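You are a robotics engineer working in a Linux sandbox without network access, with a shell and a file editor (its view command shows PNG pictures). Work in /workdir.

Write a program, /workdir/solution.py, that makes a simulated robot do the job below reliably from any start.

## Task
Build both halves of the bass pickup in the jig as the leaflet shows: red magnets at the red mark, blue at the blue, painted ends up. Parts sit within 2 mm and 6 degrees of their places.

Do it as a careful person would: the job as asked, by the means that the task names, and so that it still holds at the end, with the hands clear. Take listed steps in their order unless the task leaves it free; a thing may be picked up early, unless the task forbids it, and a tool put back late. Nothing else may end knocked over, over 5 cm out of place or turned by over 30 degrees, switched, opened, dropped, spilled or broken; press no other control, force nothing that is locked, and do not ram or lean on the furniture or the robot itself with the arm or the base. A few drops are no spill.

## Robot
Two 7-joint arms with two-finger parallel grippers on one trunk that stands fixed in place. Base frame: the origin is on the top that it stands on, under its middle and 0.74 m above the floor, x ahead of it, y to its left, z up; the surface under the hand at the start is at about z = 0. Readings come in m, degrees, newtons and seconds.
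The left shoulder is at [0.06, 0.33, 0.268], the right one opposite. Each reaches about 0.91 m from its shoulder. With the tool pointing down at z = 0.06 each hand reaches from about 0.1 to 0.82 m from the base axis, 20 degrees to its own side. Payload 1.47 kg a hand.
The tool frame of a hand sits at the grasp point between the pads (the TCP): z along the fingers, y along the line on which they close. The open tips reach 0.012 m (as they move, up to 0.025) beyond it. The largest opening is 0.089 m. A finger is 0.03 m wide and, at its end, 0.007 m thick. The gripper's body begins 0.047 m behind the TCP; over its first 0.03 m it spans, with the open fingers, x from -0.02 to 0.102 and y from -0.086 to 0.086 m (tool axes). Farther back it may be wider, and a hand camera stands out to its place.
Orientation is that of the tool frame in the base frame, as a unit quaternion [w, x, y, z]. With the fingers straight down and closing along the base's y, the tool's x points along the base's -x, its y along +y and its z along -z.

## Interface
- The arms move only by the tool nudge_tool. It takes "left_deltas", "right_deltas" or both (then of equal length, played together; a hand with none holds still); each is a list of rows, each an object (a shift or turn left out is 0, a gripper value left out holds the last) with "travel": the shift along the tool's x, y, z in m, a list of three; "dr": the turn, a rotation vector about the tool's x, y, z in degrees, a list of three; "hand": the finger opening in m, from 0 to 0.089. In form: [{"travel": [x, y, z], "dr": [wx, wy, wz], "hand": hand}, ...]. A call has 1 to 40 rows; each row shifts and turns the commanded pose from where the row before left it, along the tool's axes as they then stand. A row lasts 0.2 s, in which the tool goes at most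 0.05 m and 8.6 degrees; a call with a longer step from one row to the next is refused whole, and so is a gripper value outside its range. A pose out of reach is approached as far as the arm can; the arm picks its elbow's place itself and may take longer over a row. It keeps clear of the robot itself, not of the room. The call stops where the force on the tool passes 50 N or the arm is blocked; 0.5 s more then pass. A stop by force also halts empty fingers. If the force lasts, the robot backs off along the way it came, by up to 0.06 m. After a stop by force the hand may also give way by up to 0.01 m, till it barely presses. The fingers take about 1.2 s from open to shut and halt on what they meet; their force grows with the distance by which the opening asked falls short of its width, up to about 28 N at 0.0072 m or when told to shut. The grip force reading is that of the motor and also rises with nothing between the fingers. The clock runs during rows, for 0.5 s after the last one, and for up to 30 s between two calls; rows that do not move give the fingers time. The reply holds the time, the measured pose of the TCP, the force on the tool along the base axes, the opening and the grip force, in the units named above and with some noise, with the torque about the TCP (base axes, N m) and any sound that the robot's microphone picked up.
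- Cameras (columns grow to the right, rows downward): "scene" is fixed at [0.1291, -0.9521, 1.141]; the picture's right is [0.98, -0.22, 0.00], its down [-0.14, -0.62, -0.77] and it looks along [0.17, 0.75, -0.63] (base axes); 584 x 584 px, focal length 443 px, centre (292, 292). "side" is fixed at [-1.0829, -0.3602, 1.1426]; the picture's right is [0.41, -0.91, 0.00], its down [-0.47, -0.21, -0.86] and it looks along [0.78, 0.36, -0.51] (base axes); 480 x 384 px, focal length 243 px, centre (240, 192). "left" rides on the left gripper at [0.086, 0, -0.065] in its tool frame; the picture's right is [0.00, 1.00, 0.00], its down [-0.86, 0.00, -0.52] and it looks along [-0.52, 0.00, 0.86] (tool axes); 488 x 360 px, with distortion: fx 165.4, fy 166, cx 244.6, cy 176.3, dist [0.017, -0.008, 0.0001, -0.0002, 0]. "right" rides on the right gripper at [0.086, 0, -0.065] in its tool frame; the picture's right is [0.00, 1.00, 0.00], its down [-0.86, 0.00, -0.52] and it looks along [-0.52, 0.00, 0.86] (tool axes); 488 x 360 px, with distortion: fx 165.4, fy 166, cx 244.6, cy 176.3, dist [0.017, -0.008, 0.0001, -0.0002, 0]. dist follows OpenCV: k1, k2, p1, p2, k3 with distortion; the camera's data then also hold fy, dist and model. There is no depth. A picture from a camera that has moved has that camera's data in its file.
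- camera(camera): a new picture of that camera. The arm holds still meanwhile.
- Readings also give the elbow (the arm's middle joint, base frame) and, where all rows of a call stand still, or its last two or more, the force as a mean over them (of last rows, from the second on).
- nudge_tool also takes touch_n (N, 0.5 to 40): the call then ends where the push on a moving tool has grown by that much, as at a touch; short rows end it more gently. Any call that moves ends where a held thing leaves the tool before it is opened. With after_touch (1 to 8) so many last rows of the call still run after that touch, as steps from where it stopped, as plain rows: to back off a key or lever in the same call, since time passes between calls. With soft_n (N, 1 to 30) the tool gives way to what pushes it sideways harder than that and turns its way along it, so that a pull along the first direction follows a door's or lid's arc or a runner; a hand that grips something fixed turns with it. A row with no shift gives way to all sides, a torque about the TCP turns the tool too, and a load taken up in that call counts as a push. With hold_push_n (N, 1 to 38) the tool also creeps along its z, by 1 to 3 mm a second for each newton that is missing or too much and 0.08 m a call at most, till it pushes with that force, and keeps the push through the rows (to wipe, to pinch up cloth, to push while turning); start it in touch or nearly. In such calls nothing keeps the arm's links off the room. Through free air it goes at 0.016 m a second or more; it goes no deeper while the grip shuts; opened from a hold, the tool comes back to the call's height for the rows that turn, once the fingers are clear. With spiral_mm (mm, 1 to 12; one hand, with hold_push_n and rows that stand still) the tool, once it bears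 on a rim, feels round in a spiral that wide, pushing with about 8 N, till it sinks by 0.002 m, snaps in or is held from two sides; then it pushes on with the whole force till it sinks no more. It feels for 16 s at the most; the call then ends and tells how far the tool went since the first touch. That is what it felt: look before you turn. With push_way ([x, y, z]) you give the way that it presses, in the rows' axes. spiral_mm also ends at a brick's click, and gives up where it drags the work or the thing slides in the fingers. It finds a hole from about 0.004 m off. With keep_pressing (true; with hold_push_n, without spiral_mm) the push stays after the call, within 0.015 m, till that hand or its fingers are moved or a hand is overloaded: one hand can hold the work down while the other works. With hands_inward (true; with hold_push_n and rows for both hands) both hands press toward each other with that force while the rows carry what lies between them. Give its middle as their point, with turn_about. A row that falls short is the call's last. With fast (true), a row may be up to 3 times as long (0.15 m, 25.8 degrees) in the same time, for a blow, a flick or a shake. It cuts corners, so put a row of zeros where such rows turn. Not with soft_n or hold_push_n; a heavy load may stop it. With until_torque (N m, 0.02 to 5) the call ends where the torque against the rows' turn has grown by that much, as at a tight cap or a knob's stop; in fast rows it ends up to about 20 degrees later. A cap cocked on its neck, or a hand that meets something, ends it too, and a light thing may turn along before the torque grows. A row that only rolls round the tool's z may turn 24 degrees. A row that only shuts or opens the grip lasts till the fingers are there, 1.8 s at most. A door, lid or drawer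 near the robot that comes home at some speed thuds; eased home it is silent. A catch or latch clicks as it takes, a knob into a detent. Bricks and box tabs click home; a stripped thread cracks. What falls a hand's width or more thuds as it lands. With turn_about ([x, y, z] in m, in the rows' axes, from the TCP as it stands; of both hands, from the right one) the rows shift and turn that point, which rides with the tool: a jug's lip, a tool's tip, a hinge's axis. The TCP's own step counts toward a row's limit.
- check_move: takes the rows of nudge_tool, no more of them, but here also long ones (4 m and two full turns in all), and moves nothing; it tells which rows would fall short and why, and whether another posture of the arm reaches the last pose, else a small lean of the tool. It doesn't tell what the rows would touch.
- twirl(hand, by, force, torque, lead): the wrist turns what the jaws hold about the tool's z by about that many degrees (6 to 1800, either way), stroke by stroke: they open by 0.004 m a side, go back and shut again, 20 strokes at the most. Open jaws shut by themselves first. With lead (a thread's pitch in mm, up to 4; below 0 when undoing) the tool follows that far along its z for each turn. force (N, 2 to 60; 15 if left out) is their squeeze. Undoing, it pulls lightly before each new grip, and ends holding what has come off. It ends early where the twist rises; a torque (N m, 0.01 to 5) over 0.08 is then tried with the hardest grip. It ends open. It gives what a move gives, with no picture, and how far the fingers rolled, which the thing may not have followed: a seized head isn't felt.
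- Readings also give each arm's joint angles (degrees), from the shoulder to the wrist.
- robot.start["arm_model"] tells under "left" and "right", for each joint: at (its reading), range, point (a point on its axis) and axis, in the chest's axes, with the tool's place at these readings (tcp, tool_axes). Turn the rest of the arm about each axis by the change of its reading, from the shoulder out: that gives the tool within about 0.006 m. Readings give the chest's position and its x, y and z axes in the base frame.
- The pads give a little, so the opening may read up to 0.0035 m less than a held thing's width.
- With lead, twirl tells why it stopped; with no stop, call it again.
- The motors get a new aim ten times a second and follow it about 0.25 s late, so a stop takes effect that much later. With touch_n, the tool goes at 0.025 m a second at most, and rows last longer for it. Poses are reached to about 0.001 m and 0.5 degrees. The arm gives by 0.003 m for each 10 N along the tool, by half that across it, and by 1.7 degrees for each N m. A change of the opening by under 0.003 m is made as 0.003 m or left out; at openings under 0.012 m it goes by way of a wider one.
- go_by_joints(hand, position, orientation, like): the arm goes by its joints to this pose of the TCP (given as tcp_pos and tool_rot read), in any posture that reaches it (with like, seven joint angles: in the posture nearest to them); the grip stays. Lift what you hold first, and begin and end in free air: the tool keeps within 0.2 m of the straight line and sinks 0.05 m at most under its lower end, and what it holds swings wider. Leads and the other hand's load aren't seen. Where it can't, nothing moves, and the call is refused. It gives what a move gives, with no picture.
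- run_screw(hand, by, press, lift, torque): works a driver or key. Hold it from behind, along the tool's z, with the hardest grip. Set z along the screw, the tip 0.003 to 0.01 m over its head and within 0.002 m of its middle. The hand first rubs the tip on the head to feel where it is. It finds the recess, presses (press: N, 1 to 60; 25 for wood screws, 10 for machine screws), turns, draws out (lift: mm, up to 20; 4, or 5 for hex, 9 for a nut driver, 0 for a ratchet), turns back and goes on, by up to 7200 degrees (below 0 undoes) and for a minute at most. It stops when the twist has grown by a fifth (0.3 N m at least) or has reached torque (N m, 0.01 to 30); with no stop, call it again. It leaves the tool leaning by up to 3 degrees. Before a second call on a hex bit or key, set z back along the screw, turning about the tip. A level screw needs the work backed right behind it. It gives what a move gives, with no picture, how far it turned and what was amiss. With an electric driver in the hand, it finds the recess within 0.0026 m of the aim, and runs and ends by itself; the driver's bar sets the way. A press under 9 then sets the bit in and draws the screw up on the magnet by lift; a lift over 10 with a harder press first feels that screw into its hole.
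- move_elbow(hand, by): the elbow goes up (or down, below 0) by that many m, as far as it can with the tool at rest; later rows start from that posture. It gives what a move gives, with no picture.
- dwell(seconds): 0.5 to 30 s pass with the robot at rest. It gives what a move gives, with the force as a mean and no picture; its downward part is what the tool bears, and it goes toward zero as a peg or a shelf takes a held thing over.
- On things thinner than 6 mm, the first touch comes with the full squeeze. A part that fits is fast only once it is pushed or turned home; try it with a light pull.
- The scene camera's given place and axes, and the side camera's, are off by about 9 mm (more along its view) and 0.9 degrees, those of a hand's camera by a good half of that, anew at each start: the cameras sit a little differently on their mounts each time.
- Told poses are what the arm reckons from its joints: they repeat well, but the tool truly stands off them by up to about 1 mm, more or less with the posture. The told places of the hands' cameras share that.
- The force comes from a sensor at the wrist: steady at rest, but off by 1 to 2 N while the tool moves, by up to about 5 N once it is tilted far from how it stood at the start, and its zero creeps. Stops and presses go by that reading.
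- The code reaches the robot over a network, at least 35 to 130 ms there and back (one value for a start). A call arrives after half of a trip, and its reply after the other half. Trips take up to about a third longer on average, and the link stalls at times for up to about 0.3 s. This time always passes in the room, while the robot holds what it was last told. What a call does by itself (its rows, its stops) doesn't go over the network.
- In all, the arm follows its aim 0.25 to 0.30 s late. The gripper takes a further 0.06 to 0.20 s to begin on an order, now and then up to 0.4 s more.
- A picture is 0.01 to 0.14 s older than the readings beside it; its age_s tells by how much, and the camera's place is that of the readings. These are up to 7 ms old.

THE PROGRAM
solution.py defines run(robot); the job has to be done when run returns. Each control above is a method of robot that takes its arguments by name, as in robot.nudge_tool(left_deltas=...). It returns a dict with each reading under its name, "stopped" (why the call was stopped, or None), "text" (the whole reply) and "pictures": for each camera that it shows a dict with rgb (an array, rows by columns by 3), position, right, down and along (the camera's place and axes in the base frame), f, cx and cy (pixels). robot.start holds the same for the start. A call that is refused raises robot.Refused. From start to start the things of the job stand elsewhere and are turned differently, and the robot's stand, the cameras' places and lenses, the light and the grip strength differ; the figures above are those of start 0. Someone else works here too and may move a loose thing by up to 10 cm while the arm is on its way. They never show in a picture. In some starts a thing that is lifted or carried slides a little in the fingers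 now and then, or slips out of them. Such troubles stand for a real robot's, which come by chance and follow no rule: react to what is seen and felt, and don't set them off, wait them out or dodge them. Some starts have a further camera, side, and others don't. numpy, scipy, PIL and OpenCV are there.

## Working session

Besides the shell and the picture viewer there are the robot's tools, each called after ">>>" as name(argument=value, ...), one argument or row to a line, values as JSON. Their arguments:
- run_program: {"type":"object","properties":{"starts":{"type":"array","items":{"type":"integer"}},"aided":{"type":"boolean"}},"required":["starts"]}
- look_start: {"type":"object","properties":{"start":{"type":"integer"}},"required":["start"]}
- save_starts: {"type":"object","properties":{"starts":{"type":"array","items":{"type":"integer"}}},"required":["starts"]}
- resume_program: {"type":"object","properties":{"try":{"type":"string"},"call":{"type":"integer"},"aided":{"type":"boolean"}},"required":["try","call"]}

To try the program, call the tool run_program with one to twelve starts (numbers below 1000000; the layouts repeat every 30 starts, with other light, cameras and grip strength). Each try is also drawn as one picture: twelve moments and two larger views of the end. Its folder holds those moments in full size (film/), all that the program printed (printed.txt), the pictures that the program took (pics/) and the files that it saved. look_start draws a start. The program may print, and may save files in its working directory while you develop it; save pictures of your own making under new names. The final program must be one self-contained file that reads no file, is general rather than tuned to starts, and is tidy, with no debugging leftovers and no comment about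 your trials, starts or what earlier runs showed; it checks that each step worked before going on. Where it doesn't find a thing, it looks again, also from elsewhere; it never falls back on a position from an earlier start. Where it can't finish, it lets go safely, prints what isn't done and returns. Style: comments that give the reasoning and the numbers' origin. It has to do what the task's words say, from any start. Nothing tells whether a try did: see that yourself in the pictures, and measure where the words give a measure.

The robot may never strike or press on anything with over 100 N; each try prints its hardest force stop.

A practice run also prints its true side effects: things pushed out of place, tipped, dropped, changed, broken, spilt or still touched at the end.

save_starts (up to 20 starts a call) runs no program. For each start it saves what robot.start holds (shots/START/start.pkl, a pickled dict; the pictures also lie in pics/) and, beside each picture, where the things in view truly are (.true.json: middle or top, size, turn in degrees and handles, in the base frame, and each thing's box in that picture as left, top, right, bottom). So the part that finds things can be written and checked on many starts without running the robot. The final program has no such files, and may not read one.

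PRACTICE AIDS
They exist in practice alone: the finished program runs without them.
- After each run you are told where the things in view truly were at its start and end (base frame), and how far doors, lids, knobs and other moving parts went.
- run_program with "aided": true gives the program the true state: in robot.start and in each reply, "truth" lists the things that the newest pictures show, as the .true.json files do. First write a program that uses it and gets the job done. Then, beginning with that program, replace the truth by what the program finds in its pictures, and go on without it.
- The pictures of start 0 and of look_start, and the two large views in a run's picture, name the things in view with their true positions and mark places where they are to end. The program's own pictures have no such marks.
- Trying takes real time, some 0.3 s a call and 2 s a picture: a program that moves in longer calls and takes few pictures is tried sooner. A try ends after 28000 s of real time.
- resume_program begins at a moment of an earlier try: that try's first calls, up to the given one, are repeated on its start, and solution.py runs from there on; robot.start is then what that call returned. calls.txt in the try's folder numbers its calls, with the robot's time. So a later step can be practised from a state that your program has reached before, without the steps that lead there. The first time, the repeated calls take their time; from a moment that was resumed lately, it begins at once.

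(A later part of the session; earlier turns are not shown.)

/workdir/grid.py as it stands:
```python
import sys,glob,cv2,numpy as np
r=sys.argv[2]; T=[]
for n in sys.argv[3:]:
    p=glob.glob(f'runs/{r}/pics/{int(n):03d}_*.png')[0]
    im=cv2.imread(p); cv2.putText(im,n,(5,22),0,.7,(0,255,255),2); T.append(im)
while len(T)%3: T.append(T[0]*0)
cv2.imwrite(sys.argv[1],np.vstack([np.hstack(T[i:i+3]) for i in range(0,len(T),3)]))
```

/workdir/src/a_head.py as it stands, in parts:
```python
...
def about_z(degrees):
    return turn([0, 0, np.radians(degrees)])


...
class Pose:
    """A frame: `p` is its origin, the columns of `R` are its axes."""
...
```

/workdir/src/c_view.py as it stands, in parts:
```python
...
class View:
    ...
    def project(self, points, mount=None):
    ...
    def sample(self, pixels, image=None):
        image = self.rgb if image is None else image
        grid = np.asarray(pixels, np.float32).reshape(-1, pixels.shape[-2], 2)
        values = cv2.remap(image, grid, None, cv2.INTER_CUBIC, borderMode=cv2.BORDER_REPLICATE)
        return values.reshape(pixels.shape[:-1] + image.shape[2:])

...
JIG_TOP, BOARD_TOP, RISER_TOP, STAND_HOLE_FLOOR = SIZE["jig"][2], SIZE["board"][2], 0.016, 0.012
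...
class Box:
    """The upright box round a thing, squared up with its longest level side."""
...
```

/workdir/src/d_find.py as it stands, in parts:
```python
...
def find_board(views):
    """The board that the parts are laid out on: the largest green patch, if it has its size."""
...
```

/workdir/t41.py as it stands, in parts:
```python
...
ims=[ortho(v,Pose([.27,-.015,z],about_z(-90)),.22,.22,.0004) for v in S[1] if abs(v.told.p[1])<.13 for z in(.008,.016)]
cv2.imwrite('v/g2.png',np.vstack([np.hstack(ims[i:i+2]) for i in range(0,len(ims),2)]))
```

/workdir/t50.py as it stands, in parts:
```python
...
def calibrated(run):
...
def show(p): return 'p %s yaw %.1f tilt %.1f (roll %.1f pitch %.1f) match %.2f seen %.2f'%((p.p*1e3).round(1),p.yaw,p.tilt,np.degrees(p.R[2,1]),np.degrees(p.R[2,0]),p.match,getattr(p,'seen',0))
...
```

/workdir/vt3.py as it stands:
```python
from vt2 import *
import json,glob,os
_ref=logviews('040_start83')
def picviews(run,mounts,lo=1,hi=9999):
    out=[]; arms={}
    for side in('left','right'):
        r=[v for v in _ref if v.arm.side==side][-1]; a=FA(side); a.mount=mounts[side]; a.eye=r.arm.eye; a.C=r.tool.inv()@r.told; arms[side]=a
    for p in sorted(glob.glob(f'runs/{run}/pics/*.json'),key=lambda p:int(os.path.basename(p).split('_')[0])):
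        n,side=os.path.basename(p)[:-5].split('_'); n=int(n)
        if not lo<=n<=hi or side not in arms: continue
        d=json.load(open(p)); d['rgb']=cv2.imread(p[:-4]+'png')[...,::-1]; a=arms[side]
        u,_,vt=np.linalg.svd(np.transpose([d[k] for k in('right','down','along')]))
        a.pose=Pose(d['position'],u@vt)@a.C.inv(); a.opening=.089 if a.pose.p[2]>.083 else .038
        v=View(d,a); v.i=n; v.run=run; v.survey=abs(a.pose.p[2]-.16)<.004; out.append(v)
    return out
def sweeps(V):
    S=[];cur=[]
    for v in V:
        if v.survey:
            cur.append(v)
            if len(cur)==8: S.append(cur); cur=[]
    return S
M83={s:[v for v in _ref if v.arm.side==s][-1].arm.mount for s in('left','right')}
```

>>> resume_program(
  try="051_start91",
  call=89,
  aided=true,
)

```text
start 91: the program ran to its end; ended at 102 s after 11 calls; force stops 0; side effects: sp plate1 is still touched; picture: runs/052_start91/film.png
truly, at the start (base frame, m): pickup jig middle [0.221, -0.093, 0.012], turned -36.0 degrees; brass base plate middle [0.209, 0.18, 0.017], turned -87.0 degrees; wound coil middle [0.272, 0.154, 0.016], turned -90.0 degrees; pickup cover middle [0.248, 0.296, 0.007], turned 132.0 degrees; north pole magnet middle [0.19, -0.27, 0.004], turned -82.0 degrees; north pole magnet middle [0.234, -0.284, 0.022], turned -90.0 degrees; north pole magnet middle [0.286, -0.316, 0.022], turned -90.0 degrees; north pole magnet middle [0.315, -0.307, 0.01], turned -3.0 degrees; brass base plate middle [0.209, 0.09, 0.017], turned -92.0 degrees; wound coil middle [0.343, 0.164, 0.016], turned 10.0 degrees; pickup cover middle [0.337, 0.09, 0.015], turned -96.0 degrees; south pole magnet middle [0.286, -0.252, 0.022], turned -90.0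 degrees; south pole magnet middle [0.314, -0.256, 0.01], turned 72.0 degrees; south pole magnet middle [0.234, -0.316, 0.022], turned -90.0 degrees; south pole magnet middle [0.234, -0.348, 0.022], turned -90.0 degrees; pickup leaflet middle [0.497, -0.086, 0.133], turned -89.0 degrees
truly, at the end (base frame, m): pickup jig middle [0.221, -0.093, 0.012], turned -36.0 degrees; brass base plate middle [0.209, 0.18, 0.017], turned -87.0 degrees; wound coil middle [0.272, 0.154, 0.016], turned -90.0 degrees; pickup cover middle [0.248, 0.296, 0.007], turned 132.0 degrees; north pole magnet middle [0.19, -0.27, 0.004], turned -82.0 degrees; north pole magnet middle [0.234, -0.284, 0.022], turned -90.0 degrees; north pole magnet middle [0.286, -0.316, 0.022], turned -90.0 degrees; north pole magnet middle [0.315, -0.307, 0.01], turned -3.0 degrees; brass base plate middle [0.216, 0.09, 0.017], turned -92.0 degrees; wound coil middle [0.343, 0.164, 0.016], turned 10.0 degrees; pickup cover middle [0.337, 0.09, 0.015], turned -96.0 degrees; south pole magnet middle [0.286, -0.252, 0.022], turned -90.0 degrees; south pole magnet middle [0.314, -0.256, 0.01], turned 72.0 degrees; south pole magnet middle [0.234, -0.316, 0.022], turned -90.0 degrees; south pole magnet middle [0.234, -0.348, 0.022], turned -90.0 degrees; coil board middle [0.275, 0.135, 0.008], turned -90.0 degrees
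z': [0.0, 0.023]}, {'name': 'brass base plate', 'centre': [0.209, 0.18, 0.017], 'size': [0.056, 0.026, 0.002], 'yaw': -87.0, 'tilt': 0, 'foot_top_z': [0.016, 0.018]}, {'name': 'wound coil', 'centre': [0.272, 0.154, 0.016], 'size': [0.056, 0.026, 0.016], 'yaw': -90.0, 'tilt': 0, 'foot_top_z': [0.008, 0.024]}, {'name': 'pickup cover', 'centre': [0.248, 0.296, 0.007], 'size': [0.061, 0.031, 0.014], 'yaw': 132.0, 'tilt': 0, 'foot_top_z': [0.0, 0.014]}, {'name': 'north pole magnet', 'centre': [0.19, -0.27, 0.004], 'size': [0.008, 0.008, 0.02], 'yaw': -82.0, 'tilt': 90, 'foot_top_z': [-0.001, 0.009]}, {'name': 'north pole magnet', 'centre': [0.234, -0.284, 0.022], 'size': [0.008, 0.008, 0.02], 'yaw': -90.0, 'tilt': 0, 'foot_top_z': [0.012, 0.032]}, {'name': 'north pole magnet', 'centre': [0.286, -0.316, 0.022], 'size': [0.008, 0.008, 0.02], 'yaw': -90.0, 'tilt': 0, 'foot_top_z': [0.012, 0.032]}, {'name': 'north pole magnet', 'centre': [0.315, -0.307, 0.01], 'size': [0.008, 0.008, 0.02], 'yaw': -3.0, 'tilt': 0, 'foot_top_z': [0.0, 0.02]}, {'name': 'brass base plate', 'centre': [0.209, 0.09, 0.017], 'size': [0.056, 0.026, 0.002], 'yaw': -92.0, 'tilt': 0, 'foot_top_z': [0.016, 0.018]}, {'name': 'wound coil', 'centre': [0.343, 0.164, 0.016], 'size': [0.056, 0.026, 0.016], 'yaw': 10.0, 'tilt': 0, 'foot_top_z': [0.008, 0.024]}, {'name': 'pickup cover', 'centre': [0.337, 0.09, 0.015], 'size': [0.061, 0.031, 0.014], 'yaw': -96.0, 'tilt': 0, 'foot_top_z': [0.008, 0.022]}, {'name': 'south pole magnet', 'centre': [0.286, -0.252, 0.022], 'size': [0.008, 0.008, 0.02], 'yaw': -90.0, 'tilt': 0, 'foot_top_z': [0.012, 0.032]}, {'name': 'south pole magnet', 'centre': [0.314, -0.256, 0.01], 'size': [0.008, 0.008, 0.02], 'yaw': 72.0, 'tilt': 0, 'foot_top_z': [0.0, 0.02]}, {'name': 'south pole magnet',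 'centre': [0.234, -0.316, 0.022], 'size': [0.008, 0.008, 0.02], 'yaw': -90.0, 'tilt': 0, 'foot_top_z': [0.012, 0.032]}, {'name': 'south pole magnet', 'centre': [0.234, -0.348, 0.022], 'size': [0.008, 0.008, 0.02], 'yaw': -90.0, 'tilt': 0, 'foot_top_z': [0.012, 0.032]}, {'name': 'coil board', 'centre': [0.275, 0.135, 0.008], 'size': [0.18, 0.19, 0.016], 'yaw': -90.0, 'tilt': 0, 'foot_top_z': [0.0, 0.016]}]
0.032 [0.2086, 0.091, 0.0408] [0.0, 0.1, 0.0] 0.032 0.0
0.028 [0.2086, 0.091, 0.0408] [0.1, 0.1, 0.0] 0.0281 0.0
0.024 [0.209, 0.091, 0.0417] [1.4, 0.1, 2.2] 0.0241 0.9
0.02 [0.2097, 0.0911, 0.0425] [1.5, 0.1, 2.7] 0.0205 0.8
0.01 [0.2089, 0.0909, 0.0427] [-0.3, 0.0, 3.2] 0.0106 0.7
```

```bash
cd /workdir && cp v/final_v3.py.txt solution.py && ls runs | tail -3
```

```text
051_start94
051_start97
052_start91
```

```bash
cd /workdir && cut -c1-600 runs/052_start91/printed.txt | head -40; ls runs/052_start91/pics; python3 - <<'E'
import glob,cv2,numpy as np
T=[]
for p in sorted(glob.glob('runs/052_start91/pics/*left.png'))[-6:]:
    im=cv2.imread(p)[130:290,165:325]; im=cv2.resize(im,None,fx=3,fy=3,interpolation=cv2.INTER_CUBIC); cv2.putText(im,p[-12:-9],(5,22),0,.7,(0,255,255),2); T.append(im)
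cv2.imwrite('v/g.png',np.vstack([np.hstack(T[:3]),np.hstack(T[3:])]))
E
```

```text
clock: 96.3
left_tcp_pos: [0.2086, 0.0909, 0.0409]
left_tool_rot: [-0.001, 0.719, 0.695, -0.002]
left_contact_force: [0.1, 0.0, 0.0]
left_wrist_torque: [0.01, 0.01, 0.0]
left_gripper_width: 0.038
left_finger_force: 0.1
left_joint angles: [54.3, -11.9, 4.3, 166.9, 2.9, 25.0, 144.0]
left_elbow: [0.051, 0.3351, 0.5658]
right_tcp_pos: [-0.2705, -0.7004, 0.2998]
right_tool_rot: [-0.001, 0.82, -0.572, 0.0]
right_contact_force: [0.0, 0.2, -0.2]
right_wrist_torque: [-0.03, 0.01, 0.0]
right_gripper_width: 0.0888
right_finger_force: 0.1
right_joint angles: [-114.4, 3.5, -17.9, 101.1, 1.0, 75.6, -62.7]
right_elbow: [0.0168, -0.3851, 0.557]
left joints allow a turn about the tool's z of: [360.0, -40.0]
chest position: [0.0, -0.0001, 0.268]
chest axes: [[1.0, 0.0, 0.0], [0.0, 1.0, 0.0], [0.0, 0.0, 1.0]]
[{'name': 'pickup jig', 'centre': [0.221, -0.093, 0.012], 'size': [0.19, 0.13, 0.023], 'yaw': -36.0, 'tilt': 0, 'foot_top_z': [0.0, 0.023]}, {'name': 'brass base plate', 'centre': [0.209, 0.18, 0.017], 'size': [0.056, 0.026, 0.002], 'yaw': -87.0, 'tilt': 0, 'foot_top_z': [0.016, 0.018]}, {'name': 'wound coil', 'centre': [0.272, 0.154, 0.016], 'size': [0.056, 0.026, 0.016], 'yaw': -90.0, 'tilt': 0, 'foot_top_z': [0.008, 0.024]}, {'name': 'pickup cover', 'centre': [0.248, 0.296, 0.007], 'size': [0.061, 0.031, 0.014], 'yaw': 132.0, 'tilt': 0, 'foot_top_z': [0.0, 0.014]}, {'name': 'north pole magn
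0.032 [0.2086, 0.091, 0.0408] [0.0, 0.1, 0.0] 0.032 0.0
0.028 [0.2086, 0.091, 0.0408] [0.1, 0.1, 0.0] 0.0281 0.0
0.024 [0.209, 0.091, 0.0417] [1.4, 0.1, 2.2] 0.0241 0.9
0.02 [0.2097, 0.0911, 0.0425] [1.5, 0.1, 2.7] 0.0205 0.8
0.01 [0.2089, 0.0909, 0.0427] [-0.3, 0.0, 3.2] 0.0106 0.7
105_left.json
105_left.png
107_left.json
107_left.png
110_left.json
110_left.png
112_left.json
112_left.png
114_left.json
114_left.png
116_left.json
116_left.png
```

View /workdir/v/g.png

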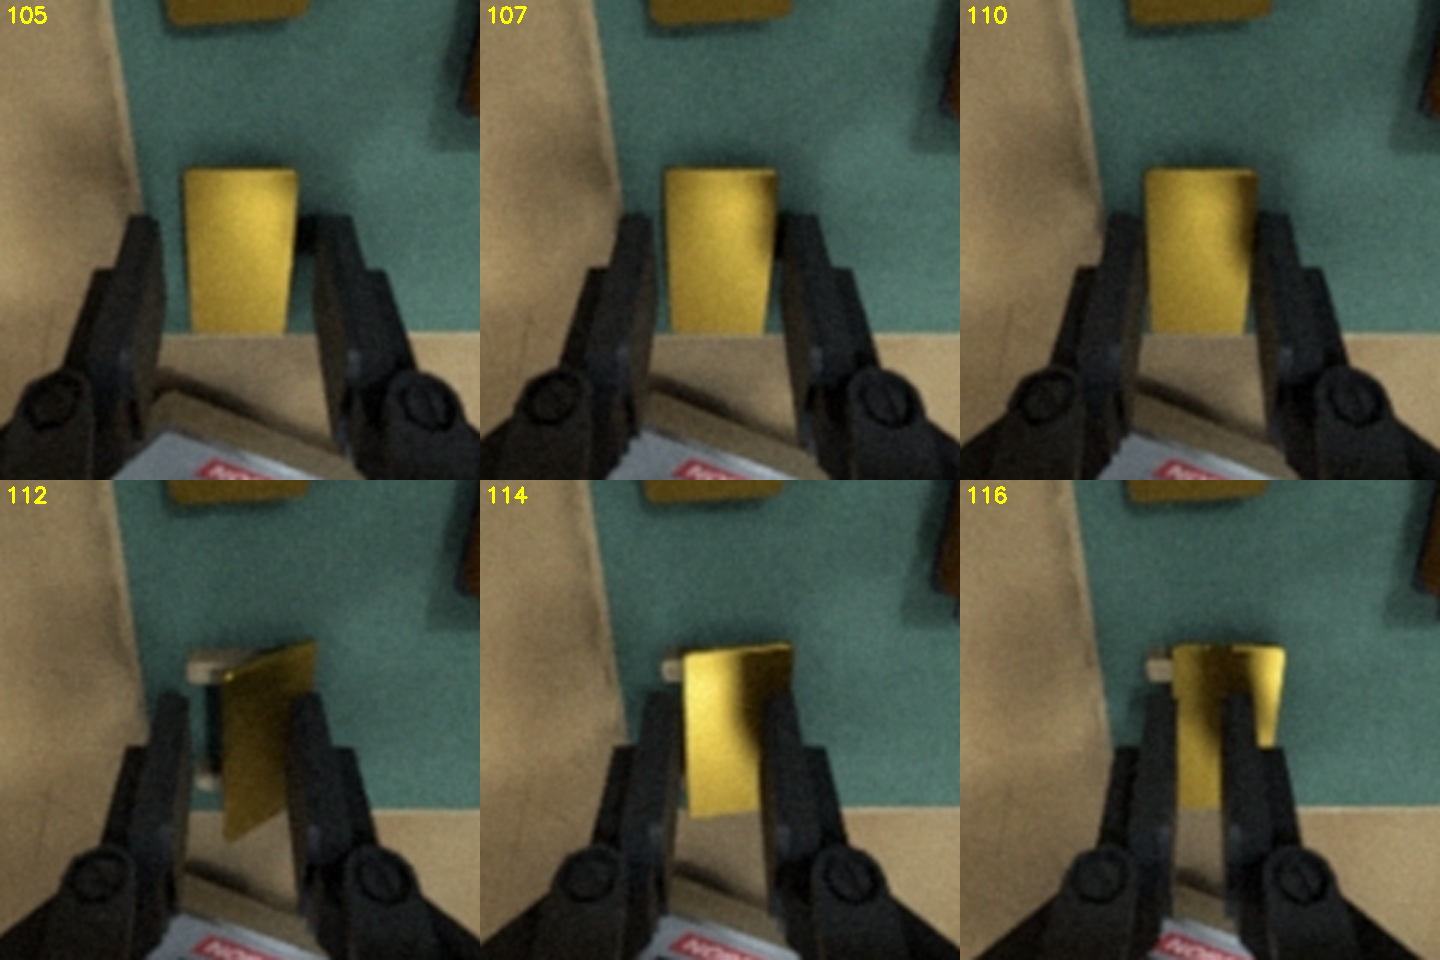

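```bash
cd /workdir && cat > t51.py <<'E'
from t50 import *
V,jig=calibrated('051_start91'); SW=sweeps(V)
b=find_board(SW[0]); print(show(b)); print('board top', repr(Box('board',b).top), Box('board',b).top>BOARD_TOP)
print(' '.join('%d%s:%.0f'%(v.i,v.arm.side[0],v.tool.p[2]*1e3) for v in V if not v.survey and v.i<700))
E
python3 t51.py
```

```text
right mount [ 0.  -5.8  7. ] [ 0.37  0.59 -0.16] jig [ 0.221 -0.093  0.018] 1.0
left mount [-0.5 -2.1 -5.7] [-0.33  0.17 -0.39] jig [ 0.22  -0.093  0.018] 0.99Traceback (most recent call last):
  File "/workdir/t51.py", line 3, in <module>
    b=find_board(SW[0]); print(show(b)); print('board top', repr(Box('board',b).top), Box('board',b).top>BOARD_TOP)
                               ~~~~^^^
  File "/workdir/t50.py", line 13, in show
    def show(p): return 'p %s yaw %.1f tilt %.1f (roll %.1f pitch %.1f) match %.2f seen %.2f'%((p.p*1e3).round(1),p.yaw,p.tilt,np.degrees(p.R[2,1]),np.degrees(p.R[2,0]),p.match,getattr(p,'seen',0))
                                                                                                                                                                         ^^^^^^^
AttributeError: 'Pose' object has no attribute 'match'
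```

```bash
cd /workdir && sed -i 's/print(show(b))/print(ps(b))/' t51.py && python3 t51.py
```

```text
right mount [ 0.  -5.8  7. ] [ 0.37  0.59 -0.16] jig [ 0.221 -0.093  0.018] 1.0
left mount [-0.5 -2.1 -5.7] [-0.33  0.17 -0.39] jig [ 0.22  -0.093  0.018] 0.99
[274.0, 134.7, 8.0] yaw 179.8 tilt 0.0
board top np.float64(0.008000000000624794) True
47r:80 54r:71 61r:100 79l:80 86l:69 93l:100 100l:71 153r:72 203l:73 215l:53 223l:90 226l:90 233l:75 278r:85 281r:85 288r:75 333l:85 336l:85 343l:75 388r:85 391r:85 398r:77 440l:85 443l:85 459r:75 504l:85 507l:85 524r:76 571l:85 574l:85 591r:76 635l:84 638l:85 644l:76 688r:85 691r:85 698r:75
```

```bash
cd /workdir && python3 grid.py v/g.png 051_start91 233 288 343 398 459 524 && cat > t52.py <<'E'
from t50 import *
V,jig=calibrated('051_start91'); by={v.i:v for v in V}
ims=[]
for n in (233,288,343,398,250,305):
    v=by[n]
    for z in (0.016,):
        xs=np.arange(.16,.25,.00025); ys=np.arange(.05,.22,.00025)
        g=np.stack(np.meshgrid(xs,ys,[z]),-1)[:,:,0]
        im=v.sample(v.project(g)).clip(0,255).astype(np.uint8)[...,::-1].copy()
        for x in np.arange(.16,.25,.01): cv2.line(im,(int((x-.16)/.00025),0),(int((x-.16)/.00025),8),(0,255,255),1)
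        for y in np.arange(.05,.22,.01): cv2.line(im,(0,int((y-.05)/.00025)),(8,int((y-.05)/.00025)),(0,255,255),1)
        for cy,yaw in ((.18,93),(.09,88)):
            P=Pose([.2085,cy,z],about_z(yaw))
            for s in (-1,1):
                c=P(np.array([[s*.016+a*.003,b*.010,0] for a,b in((-1,-1),(1,-1),(1,1),(-1,1))]))
                cv2.polylines(im,[((c[:,:2]-[.16,.05])/.00025).round().astype(np.int32)],True,(255,0,255),1)
        cv2.putText(im,str(n),(15,25),0,.6,(0,255,255),2); ims.append(im)
cv2.imwrite('v/g2.png',np.hstack(ims[:5]))
E
python3 t52.py
```

```text
right mount [ 0.  -5.8  7. ] [ 0.37  0.59 -0.16] jig [ 0.221 -0.093  0.018] 1.0
left mount [-0.5 -2.1 -5.7] [-0.33  0.17 -0.39] jig [ 0.22  -0.093  0.018] 0.99
```

View /workdir/v/g.png

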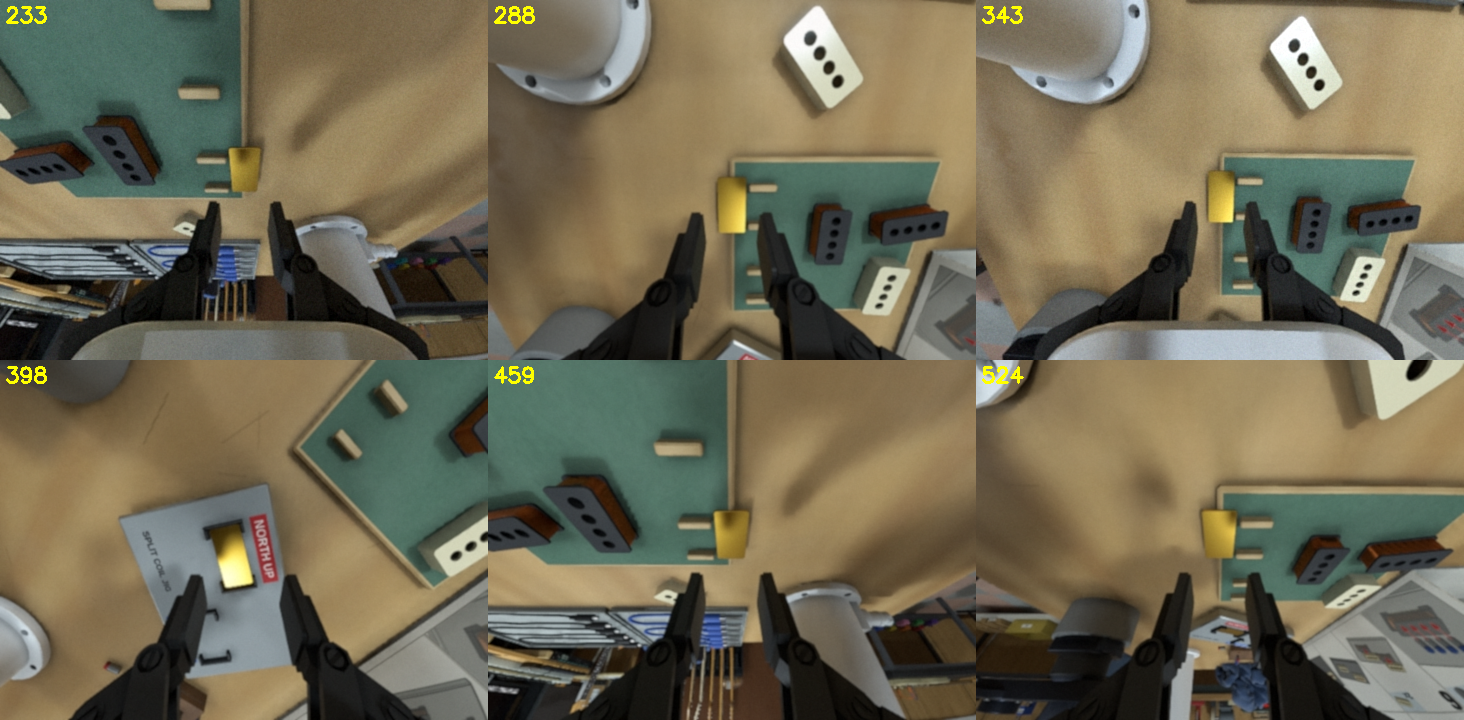

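View /workdir/v/g2.png

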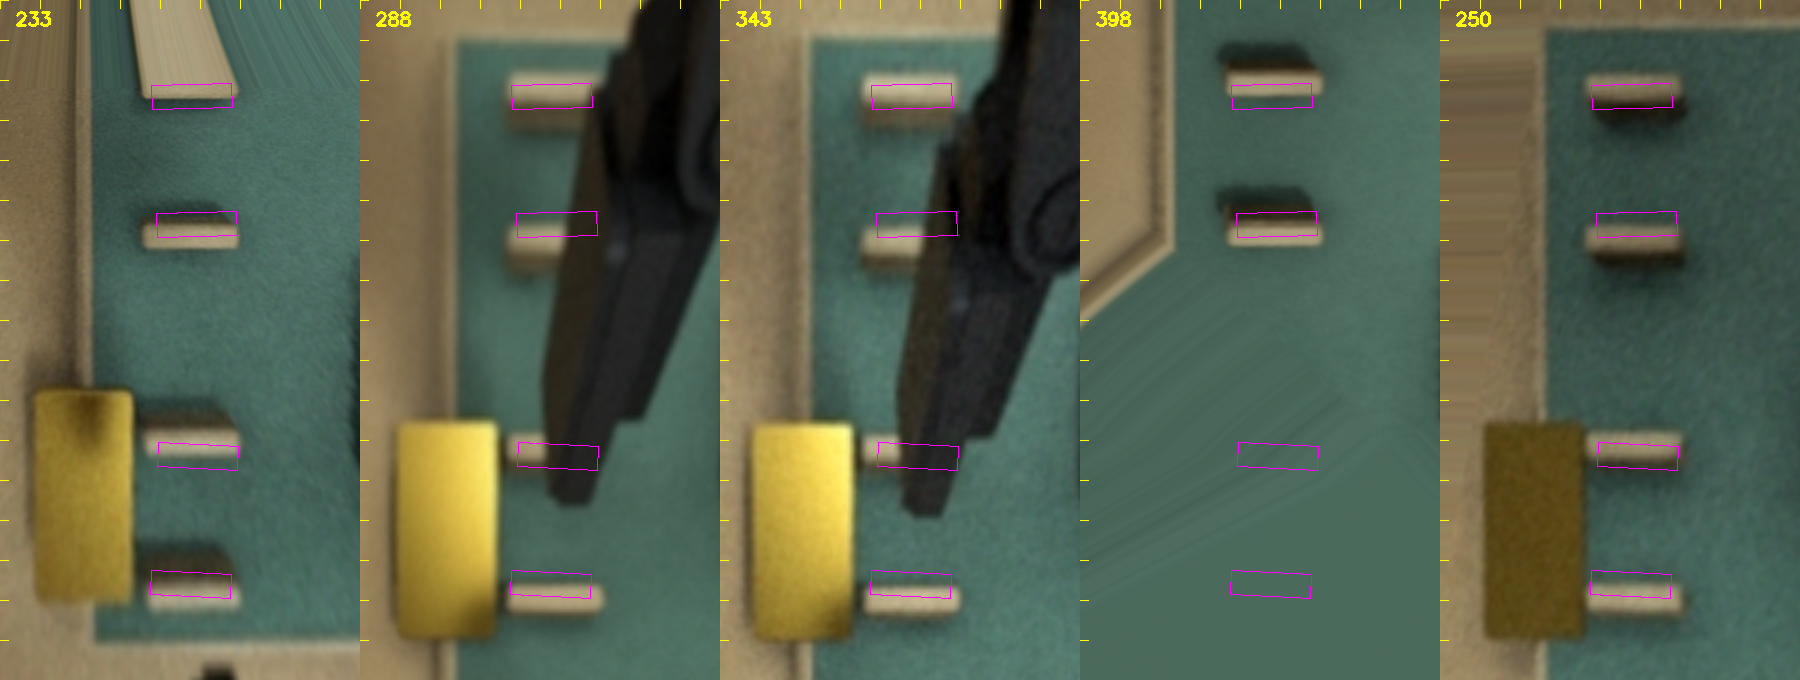

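```bash
cd /workdir && cat src/dev3.py; cat src/probe81.py; sed -n '330,460p' src/f_job.py; cat t5b.py; ls runs/*/dbg.txt | wc -l; head -40 runs/040_start83/dbg.txt | cut -c1-200
```

```text
# ---- development wrapper
import pickle, time, sys, traceback
LOG=[]; _T0=time.time(); _F=open('dbg.txt','w')
def dbg(*a): print(*a,file=_F,flush=True)
def mm(v): return np.round(np.asarray(v)*1000,1).tolist()
def ps(P): return '%s yaw %.1f tilt %.1f'%(mm(P.p),P.yaw,P.tilt)+(' m %.2f s %.2f'%(P.match,getattr(P,'seen',-1)) if hasattr(P,'match') else '')
_NAMES={'coil on edge':'wound','cover on edge':'pickup cover','upturned cover':'pickup cover','plate':'plate','coil':'wound','cover':'cover','red':'north','blue':'south','jig':'jig'}
_S={'truth':None,'job':None}
def tr(kind,pose):
    T=[t for t in _S['truth'] or [] if _NAMES[kind] in t['name']]
    if not T: return ''
    c=pose([0,0,-SIZE[kind][2]/2]); t=min(T,key=lambda t:np.linalg.norm(t['centre']-c))
    return 'TRUE d %s yaw %s tilt %s'%(mm(c-t['centre']),t['yaw'],t['tilt'])
def _look(self):
    o=self.robot.camera(camera=self.side); v=View(o['pictures'][self.side],self); _S['truth']=o.get('truth')
    j=_S['job']; tag=sys._getframe(1).f_code.co_name
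    if tag=='look_twice': tag=sys._getframe(2).f_code.co_name
    rep={k:x for k,x in self.reply.items() if k not in('pictures','truth','arm_model')}
    st=dict(mount=self.mount.copy(),eye=self.eye,jig=j.bench.jig and (j.bench.jig.p,j.bench.jig.R),load=j.load and (j.load.kind,j.grip.held.p,j.grip.held.R),
            coils={k:(c.p,c.R) for k,c in j.bench.coils.items()},filled=[s.filled for s in j.bench.slots])
    o=dict(o); o['state']=st; LOG.append((tag,self.side,rep,o)); dbg('  look #%d %s t %.0f'%(len(LOG)-1,tag,self.reply['clock'])); return v
Arm.look=_look
def _wrap(cls,name,after):
    f=getattr(cls,name)
    def g(self,*a,**k):
        try: r=f(self,*a,**k)
        except Setback as e:
            if cls is Job: dbg('  !!',name,e)
            raise
        after(self,r,*a,**k); return r
    setattr(cls,name,g)
def _rel(s): return 'p %s f %s w %.1f'%(mm(s.pose.p),s.force.tolist(),s.opening*1000)
_wrap(Arm,'settle',lambda s,r,goal:dbg('    settle miss',mm((goal.inv()@s.pose).p),'%.2f'%(goal.inv()@s.pose).yaw))
_wrap(Arm,'feel',lambda s,r,pose,*a,**k:dbg('    feel',r,'short',mm((pose.inv()@s.pose).p),_rel(s)))
_wrap(Arm,'grip',lambda s,r,*a:dbg('    grip',_rel(s)))
_go=Arm.go
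def _g(s,goal,*a,**k):
    try: _go(s,goal,*a,**k)
    except OutOfReach as e: dbg('    OOR',e,ps(goal),s.joints.round().tolist()); raise
Arm.go=_g
_wrap(Arm,'swing',lambda s,r,p,j,*a:dbg('    POSTURE',s.side,j.round().tolist(),s.joints.round().tolist()) if abs(j-s.joints).max()>8 else None)
_wrap(Job,'sight_jig',lambda s,r,v:dbg('    jig',ps(r)))
_wrap(Job,'sight_coil',lambda s,r,v,j,h:dbg('    coil',h,mm(s.bench.coils[h].p-NEST[h]),'%.2f'%s.bench.coils[h].yaw,'m %.2f s %.2f'%(_S['fit'].match,_S['fit'].seen)))
_wrap(Job,'sight_part',lambda s,r,v,t:dbg('    part',ps(t.pose),tr(t.kind,t.pose)))
_wrap(Job,'sight_offer',lambda s,r,v,t:dbg('    offer',r.kind,ps(r.pose),'moved',ps(t.pose.inv()@r.pose)))
_wrap(Job,'sight_load',lambda s,r,v,d:dbg('    load',ps(r),'m %.2f'%_S['fit'].match,'blind',tr(s.load.kind,v.tool@s.grip.held)))
_wrap(Job,'try_in',lambda s,r,sl,sp,a:dbg('    TRY',sl.kind,a,r))
_wrap(Job,'close_on',lambda s,r,a,t,g:dbg('    held',ps(r.held)))
_wrap(Job,'calibrate',lambda s,r,a,_:dbg('  cal',a.side,mm(a.mount[:3]),np.degrees(a.mount[3:]).round(2),ps(s.bench.jig)))
_wrap(Job,'take_stock',lambda s,r:[dbg('  loose',t.kind,ps(t.pose)) for t in s.bench.loose])
_wrap(Job,'is_seated',lambda s,r,v,j,sl:dbg('    seated',sl,r,'off',ps((j@s.bench.place_of(sl)).inv()@_S['seat']),'m %.2f s %.2f'%(_S['seat'].match,_S['seat'].seen),tr(sl.kind,_S['seat'])))
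_wrap(Bench,'best_plan',lambda s,r,sl,b:dbg('PLAN',sl,'ASIDE' if r[1] is None else '',r[0].arm.side,r[0].thing.kind,'cost %.1f drawback %.1f'%(r[0].cost,r[0].grip.drawback),ps(r[0].pose),'real %.0f'%(time.time()-_T0)))
for _n in('hand_over','seat','put_aside','take','audit','recover'): _wrap(Job,_n,lambda s,r,*a,_n=_n:dbg('  done',_n))
_fit=fit
def fit(*a,**k):
    r=_fit(*a,**k); _S['fit']=r
    if sys._getframe(1).f_code.co_name=='is_seated': _S['seat']=r
    return r
_bf=best_fit
def best_fit(*a,**k):
    r=_bf(*a,**k)
    if sys._getframe(1).f_code.co_name=='is_seated': _S['seat']=r
    return r
_init=Job.__init__
class _P:
    def __init__(s,r): s.r=r
    def __getattr__(s,n):
        f=getattr(s.r,n)
        if n not in('go_by_joints','move_elbow','nudge_tool'): return f
        def g(**k):
            try: o=f(**k)
            except s.r.Refused as e: dbg('    REFUSED',n,str(e)[:300]); raise
            if o['stopped'] and 'changed by as much' not in o['stopped']: dbg('    STOP',o['stopped'][:200],'t',o['clock'])
            return o
        return g
def _i(s,r): _init(s,_P(r)); _S['job']=s
Job.__init__=_i
_run=run
def run(robot):
    try: _run(robot)
    except Exception: dbg(traceback.format_exc()); print(traceback.format_exc())
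    pickle.dump(LOG,open('log.pkl','wb')); dbg('END real %.0f'%(time.time()-_T0))

PATIENCE=5
_adv=Job.advance
def _a(s,slot):
    if slot.kind=='blue': raise RuntimeError('reds done')
    _adv(s,slot)
Job.advance=_a
_wrap(Job,'take_stock',lambda s,r:dbg('  board',s.bench.board and ps(s.bench.board)))
_run2=run
def run(robot):
    st=pickle.load(open('/workdir/shots/81/start.pkl','rb'))
    new=dict(robot.start); 
    for k in('arm_model','chest position','chest axes'): new[k]=st[k]
    new['pictures']={s:robot.camera(camera=s)['pictures'][s] for s in('left','right')}
    class R:
        start=new
        def __getattr__(s,n): return getattr(robot,n)
    _j=Job.__init__
    def ji(s,r):
        _j(s,r); s.busy=s.arms[1]
        for sl in s.bench.slots[:7]: s.bench.fill(sl); sl.tried=True
        for a in s.arms: a.eye=np.array([.086,0,-.065])
    Job.__init__=ji
    _run2(R())

    def try_in(self, slot, spin, attempt):
        """Line the load up by sight and lower it by touch. Returns whether it went in."""
        arm, kind = self.busy, slot.kind
        view = arm.look()
        held = self.sight_load(view, attempt > 0)
        view = view.past([Thing(kind, view.tool @ held)], MM)
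        jig = self.sight_jig([view])
        if kind in COLOURS:
            self.sight_coil([view], jig, slot.half)
        goal = (jig @ self.bench.place_of(slot).spun(spin)).raised(LET_GO[kind]) @ held.inv()
        goal = goal.shifted(about_z(goal.yaw)[:, :2] @ SEARCH[attempt] * MM)
        drop = RIM[kind] - LET_GO[kind]
        arm.settle(goal.raised(drop + 2 * MM))
        # A magnet is let go on its way down; the rest is set down, and the arm gives 2 mm at 7 N.
        beyond = 0 if kind in COLOURS else 2.5 * MM
        arm.feel(arm.aim.at_height(goal.p[2] - beyond), 7, step=MM)
        short = arm.pose.p[2] - goal.p[2]
        if short < 1.8 * MM:
            return True
        arm.lift(goal.p[2] + max(drop, short) + 0.007)
        if kind in COLOURS and short > drop + 1.5 * MM and not attempt:      # it has slid down
            self.grip.held = self.grip.held.shifted([0, 0, min(short - drop, 6 * MM)])
        return False

    def seat(self, slot):
        """Carry the load to its slot, put it in and check it."""
        arm, bench, kind = self.busy, self.bench, slot.kind
        _, target = bench.easiest(arm, self.grip, self.load, bench.ways_in(self.load, slot))
        if target is None:
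            raise Setback(f"the way is not free for {slot}")
        spin = round(((bench.jig @ bench.place_of(slot)).inv() @ target).yaw)
        goal = target @ self.grip.held.inv()
        with self.trying(arm, goal):
            above = goal.raised(RIM[kind] - LET_GO[kind] + 0.008)
            arm.go(above.raised(0.016), then=[goal])        # high enough for a load that has slid down
            arm.move(above, step=4 * MM, touch_n=10)
            slot.tried = True
            if not any(self.try_in(slot, spin, attempt) for attempt in range(len(SEARCH))):
                self.put_aside()        # it may sit askew in the fingers, so it is taken anew
                raise Setback(f"{slot} would not go in")
        self.let_go(self.grip.width + 0.007)
        bench.fill(slot)        # if in doubt, until the audit says otherwise from two sides
        backs = [arm.aim.shifted(-arm.aim.R[:, 0] * by).at_height(0.09) for by in (0.02, 0)]
        arm.move(arm.first_in_reach(backs), hand=0.05)
        views = arm.look_twice()
        jig = self.sight_jig(views)
        if kind in COLOURS:
            self.sight_coil(views, jig, slot.half)
        if not self.is_seated(views, jig, slot):
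            raise Setback(f"{slot} does not seem to sit right")

    def put_aside(self):
        arm, bench, thing = self.busy, self.bench, self.load
        _, target = bench.easiest(arm, self.grip, thing, bench.spare_places(thing))
        if target is None:
            raise Setback("there is no spare place")
        goal = target @ self.grip.held.inv()
        with self.trying(arm, goal):
            arm.go(goal.raised(0.025), then=[goal])
            self.sight_jig([arm.look().past([Thing(thing.kind, arm.pose @ self.grip.held)], 2 * MM)])
        arm.feel(goal.raised(-0.004), 3, slow=0.012)
        self.let_go(self.grip.width + 0.007)
        thing.pose, thing.set_aside, target.match = target, True, 1.0
        bench.loose.append(thing)

    # ---- the whole

    def advance(self, slot):
        """One move toward filling a slot."""
        if not self.load:
            plan, slot = self.bench.best_plan(slot, self.busy)
            self.take(plan)
        if not self.load:
            return
        wanted = slot is not None and self.load.part == slot.kind and self.fumbles < 3
        if wanted and self.grip.to_pass:
            self.hand_over(slot)
        if wanted and self.load.upright:
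            self.seat(slot)
        else:
            self.put_aside()

    def recover(self):
        """After a setback: get clear, and look again at whatever may have changed."""
        for arm in self.arms:
            arm.rise()
        arm = self.busy
        if self.load:
            arm.grip(0)     # a stop by force halts the fingers; empty ones now shut
            if arm.opening < self.grip.empty:
                self.load = None
        if not self.load:
            self.take_stock()
            return
        self.fumbles += 1
        self.use(arm)
        # The jig may have been moved. It is looked at from two places that this arm can reach.
        x = SWEEPS[self.fumbles % len(SWEEPS)][0]
        poses = [survey_pose(arm, x, self.bench.jig.p[1] + arm.outward * by) for by in (0, 0.08, 0.16, 0.24)]
        views = []
        for pose in poses:
            if len(views) < 2:
                with contextlib.suppress(OutOfReach):
                    arm.go(pose)
                    views.append(arm.look())
        if views:
            self.find_jig(views)

    def build(self):
        for _ in range(PATIENCE):
            try:
                self.recover()
                for _ in range(3 * len(self.bench.slots)):      # a part may need a second plan and a move aside
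                    if self.bench.missing():
                        self.advance(self.bench.missing()[0])
                self.audit()
                if not self.bench.missing():
                    return
            except Setback as setback:
                print(f"{setback}; looking again")

    def set_down(self):
        """The last resort: lower the load where the hand is."""
        self.busy.feel(self.busy.aim.at_height(tip_reach(0)), 3)
        self.let_go(self.grip.width + 0.007)

    def finish(self):
        """Leave nothing in the hands, and the hands clear of the work."""
        for step in (self.put_aside, self.set_down):
            try:
# offline planner check on the true layouts
from vt import *
import time,sys
G=load(['a_head','b_arm','c_view','d_find','e_plan']); globals().update(G)
st=pickle.load(open('shots/0/start.pkl','rb'))
class RR: start=st
NAMES={'plate':'plate','coil':'wound','cover':'cover','red':'north','blue':'south'}
def allthings(s):
    T={}
    for t in things(s): T[(t['name'],tuple(np.round(t['centre'],2)))]=t
    return list(T.values())
def why(B,slot):
    for t in B.loose:
        if t.kind==slot.kind: print('     XX',t.pose.p,t.lies,'to stand %.0f'%(1000*Box('stand',B.stand).distance(t.pose.p)[0]),'stand',B.stand.p,'to jig %.0f'%(1000*Box('jig',B.jig).distance(t.pose.p)[0]),'others %.0f'%(1000*min(b.distance(t.pose.p)[0] for b in B.others(t))))
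rng=np.random.default_rng(0)
for s in map(int,sys.argv[1:]) if sys.argv[1:] else range(30):
    T=allthings(s); arms=[Arm(RR,'left'),Arm(RR,'right')]; B=Bench(arms)
    j=[t for t in T if 'jig' in t['name']][0]; B.jig=Pose([*j['centre'][:2],.018],about_z(j['yaw']))
    ins=[t['centre'] for t in T if 'pole' in t['name'] and abs(t['centre'][2]-.022)<.002]
    best=None
    for x in(.26,.31):
        for y in np.arange(-.5,-.2,.05):
            P=Pose([x,y,.018],about_z(90)); e=sum(np.linalg.norm((P(STAND_HOLES)-c)[:,:2],axis=1).min() for c in ins)
            if best is None or e<best[0]: best=e,P
    B.stand=best[1]
    B.board=Pose(np.mean([t['centre'] for t in T if 'plate' in t['name']],0)+[.066,0,0]).at_height(.008)
    for t in T:
        for k,n in NAMES.items():
            if n in t['name']:
                c=np.array(t['centre'])
                if k in COLOURS and t['tilt']>45:
                    a=rng.uniform(0,360); P=lying(c+about_z(a)[:,0]*.00725,a)
                else: P=Pose(c+UP*SIZE[k][2]/2,about_z(t['yaw']))
                P.match=1; B.loose.append(Thing(k,P))
    leaf=[t for t in T if 'leaflet' in t['name']]
    busy=arms[0]; out=[]; t0=time.time(); lm=1
    for slot in B.slots:
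        try: plan,sl=B.best_plan(slot,busy)
        except Setback as e: out.append('--' if 'nothing' in str(e) else 'XX'); 'nothing' in str(e) or why(B,slot); slot.filled=True; continue
        if sl is None:
            out.append('%s!%.0f(%d)'%(plan.arm.side[0].upper(),plan.cost,plan.grip.drawback))
            plan.thing.pose=B.easiest(plan.arm,plan.grip,plan.thing,B.spare_places(plan.thing))[1]; plan.thing.pose.match=1
            try: plan,sl=B.best_plan(slot,plan.arm)
            except Setback as e: out.append('XX'); slot.filled=True; continue
        busy=plan.arm; B.loose.remove(plan.thing)
        tools=[plan.pose@plan.grip.held.inv()]
        if sl and not plan.thing.lies: tools.append(B.easiest(busy,plan.grip,plan.thing,B.ways_in(plan.thing,slot))[1]@plan.grip.held.inv())
        slot.filled=True
        if leaf:
            Lf=Pose([*leaf[0]['centre'][:2],0],about_z(leaf[0]['yaw']+90)).inv()
            for tool in tools:
                q=Lf(tool(HAND)); q=q[abs(q[:,1])<.25]
                if len(q): lm=min(lm,(-.096+.73*q[:,2]-q[:,0]).min())
        out.append('%s%s%s%.0f%s'%(busy.side[0].upper(),'~'*plan.thing.lies,'' if sl else '!',plan.cost,'(%d)'%plan.grip.drawback if plan.grip.drawback else ''))
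    print(s,' '.join(out),'leaf %.0f t %.1f'%(lm*1000,time.time()-t0))
49
    POSTURE right [-132.0, 3.0, 0.0, 101.0, 0.0, 75.0, -62.0] [-114.0, 4.0, -19.0, 101.0, 1.0, 76.0, -63.0]
  look #0 sweep t 7
  look #1 sweep t 10
  look #2 sweep t 14
  look #3 sweep t 16
  look #4 sweep t 24
  look #5 sweep t 27
  look #6 sweep t 29
  look #7 sweep t 31
  look #8 calibrate t 34
  look #9 calibrate t 38
  look #10 calibrate t 44
  cal right [0.4, 3.2, 1.4] [-0.22  0.31 -0.05] [215.5, -183.7, 18.0] yaw -25.9 tilt 0.0 m 0.99 s 0.99
    POSTURE right [-132.0, 3.0, 0.0, 101.0, 0.0, 75.0, -62.0] [-118.0, 3.0, -14.0, 101.0, 1.0, 76.0, -62.0]
  look #11 calibrate t 63
  look #12 calibrate t 67
  look #13 calibrate t 72
  cal left [1.4, 3.7, -9.5] [-0.05 -0.09  0.35] [215.4, -183.3, 18.0] yaw -25.7 tilt 0.0 m 1.00 s 1.00
  done audit
  loose plate [209.2, -10.7, 16.6] yaw 88.5 tilt 0.0 m 0.92 s 0.86
  loose plate [209.5, 79.6, 17.2] yaw 92.8 tilt 0.0 m 0.90 s 1.00
  loose coil [223.4, 179.8, 15.3] yaw 155.3 tilt 0.0 m 0.84 s 1.00
  loose coil [268.2, -39.7, 23.4] yaw 49.0 tilt 0.0 m 0.84 s 0.69
  loose red [233.4, -384.6, 32.0] yaw -0.0 tilt 0.0 m 1.00 s -1.00
  loose red [233.4, -352.7, 32.0] yaw -0.0 tilt 0.0 m 0.99 s -1.00
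  loose red [312.3, -438.2, 20.0] yaw -0.0 tilt 0.0 m 0.90 s -1.00
  loose red [285.5, -416.8, 32.0] yaw -0.0 tilt 0.0 m 0.82 s -1.00
  loose blue [265.7, -323.0, 20.0] yaw -0.0 tilt 0.0 m 0.94 s -1.00
  loose blue [233.6, -447.8, 32.0] yaw -0.0 tilt 0.0 m 0.83 s -1.00
  loose blue [313.7, -397.3, 20.0] yaw -0.0 tilt 0.0 m 0.83 s -1.00
  loose blue [251.0, -506.7, 4.0] yaw -80.8 tilt 90.0 m 0.69 s 1.00
  loose cover [306.6, 174.6, 14.0] yaw 161.9 tilt 0.0 m 0.86 s 1.00
  loose cover [337.1, -10.5, 22.6] yaw 84.0 tilt 0.0 m 0.84 s 0.94
  done recover
PLAN a plate at the red mark  left plate cost 0.6 drawback 0.0 [209.2, -10.7, 16.6] yaw -91.5 tilt 0.0 real 145
  look #14 take t 106
    part [209.3, -9.4, 19.6] yaw -91.8 tilt 0.0 m 1.00 s 1.00 TRUE d [0.3, 0.6, 1.6] yaw -92.0 tilt 0
    feel False short [-0.3, -0.1, 0.4] p [209.2, -9.7, 40.4] f [0.1, 0.2, 0.0] w 37.7
    grip p [209.2, -9.7, 40.5] f [0.2, 0.3, 0.2] w 25.9
    held [0.3, 0.0, 20.8] yaw 180.0 tilt 0.0
```

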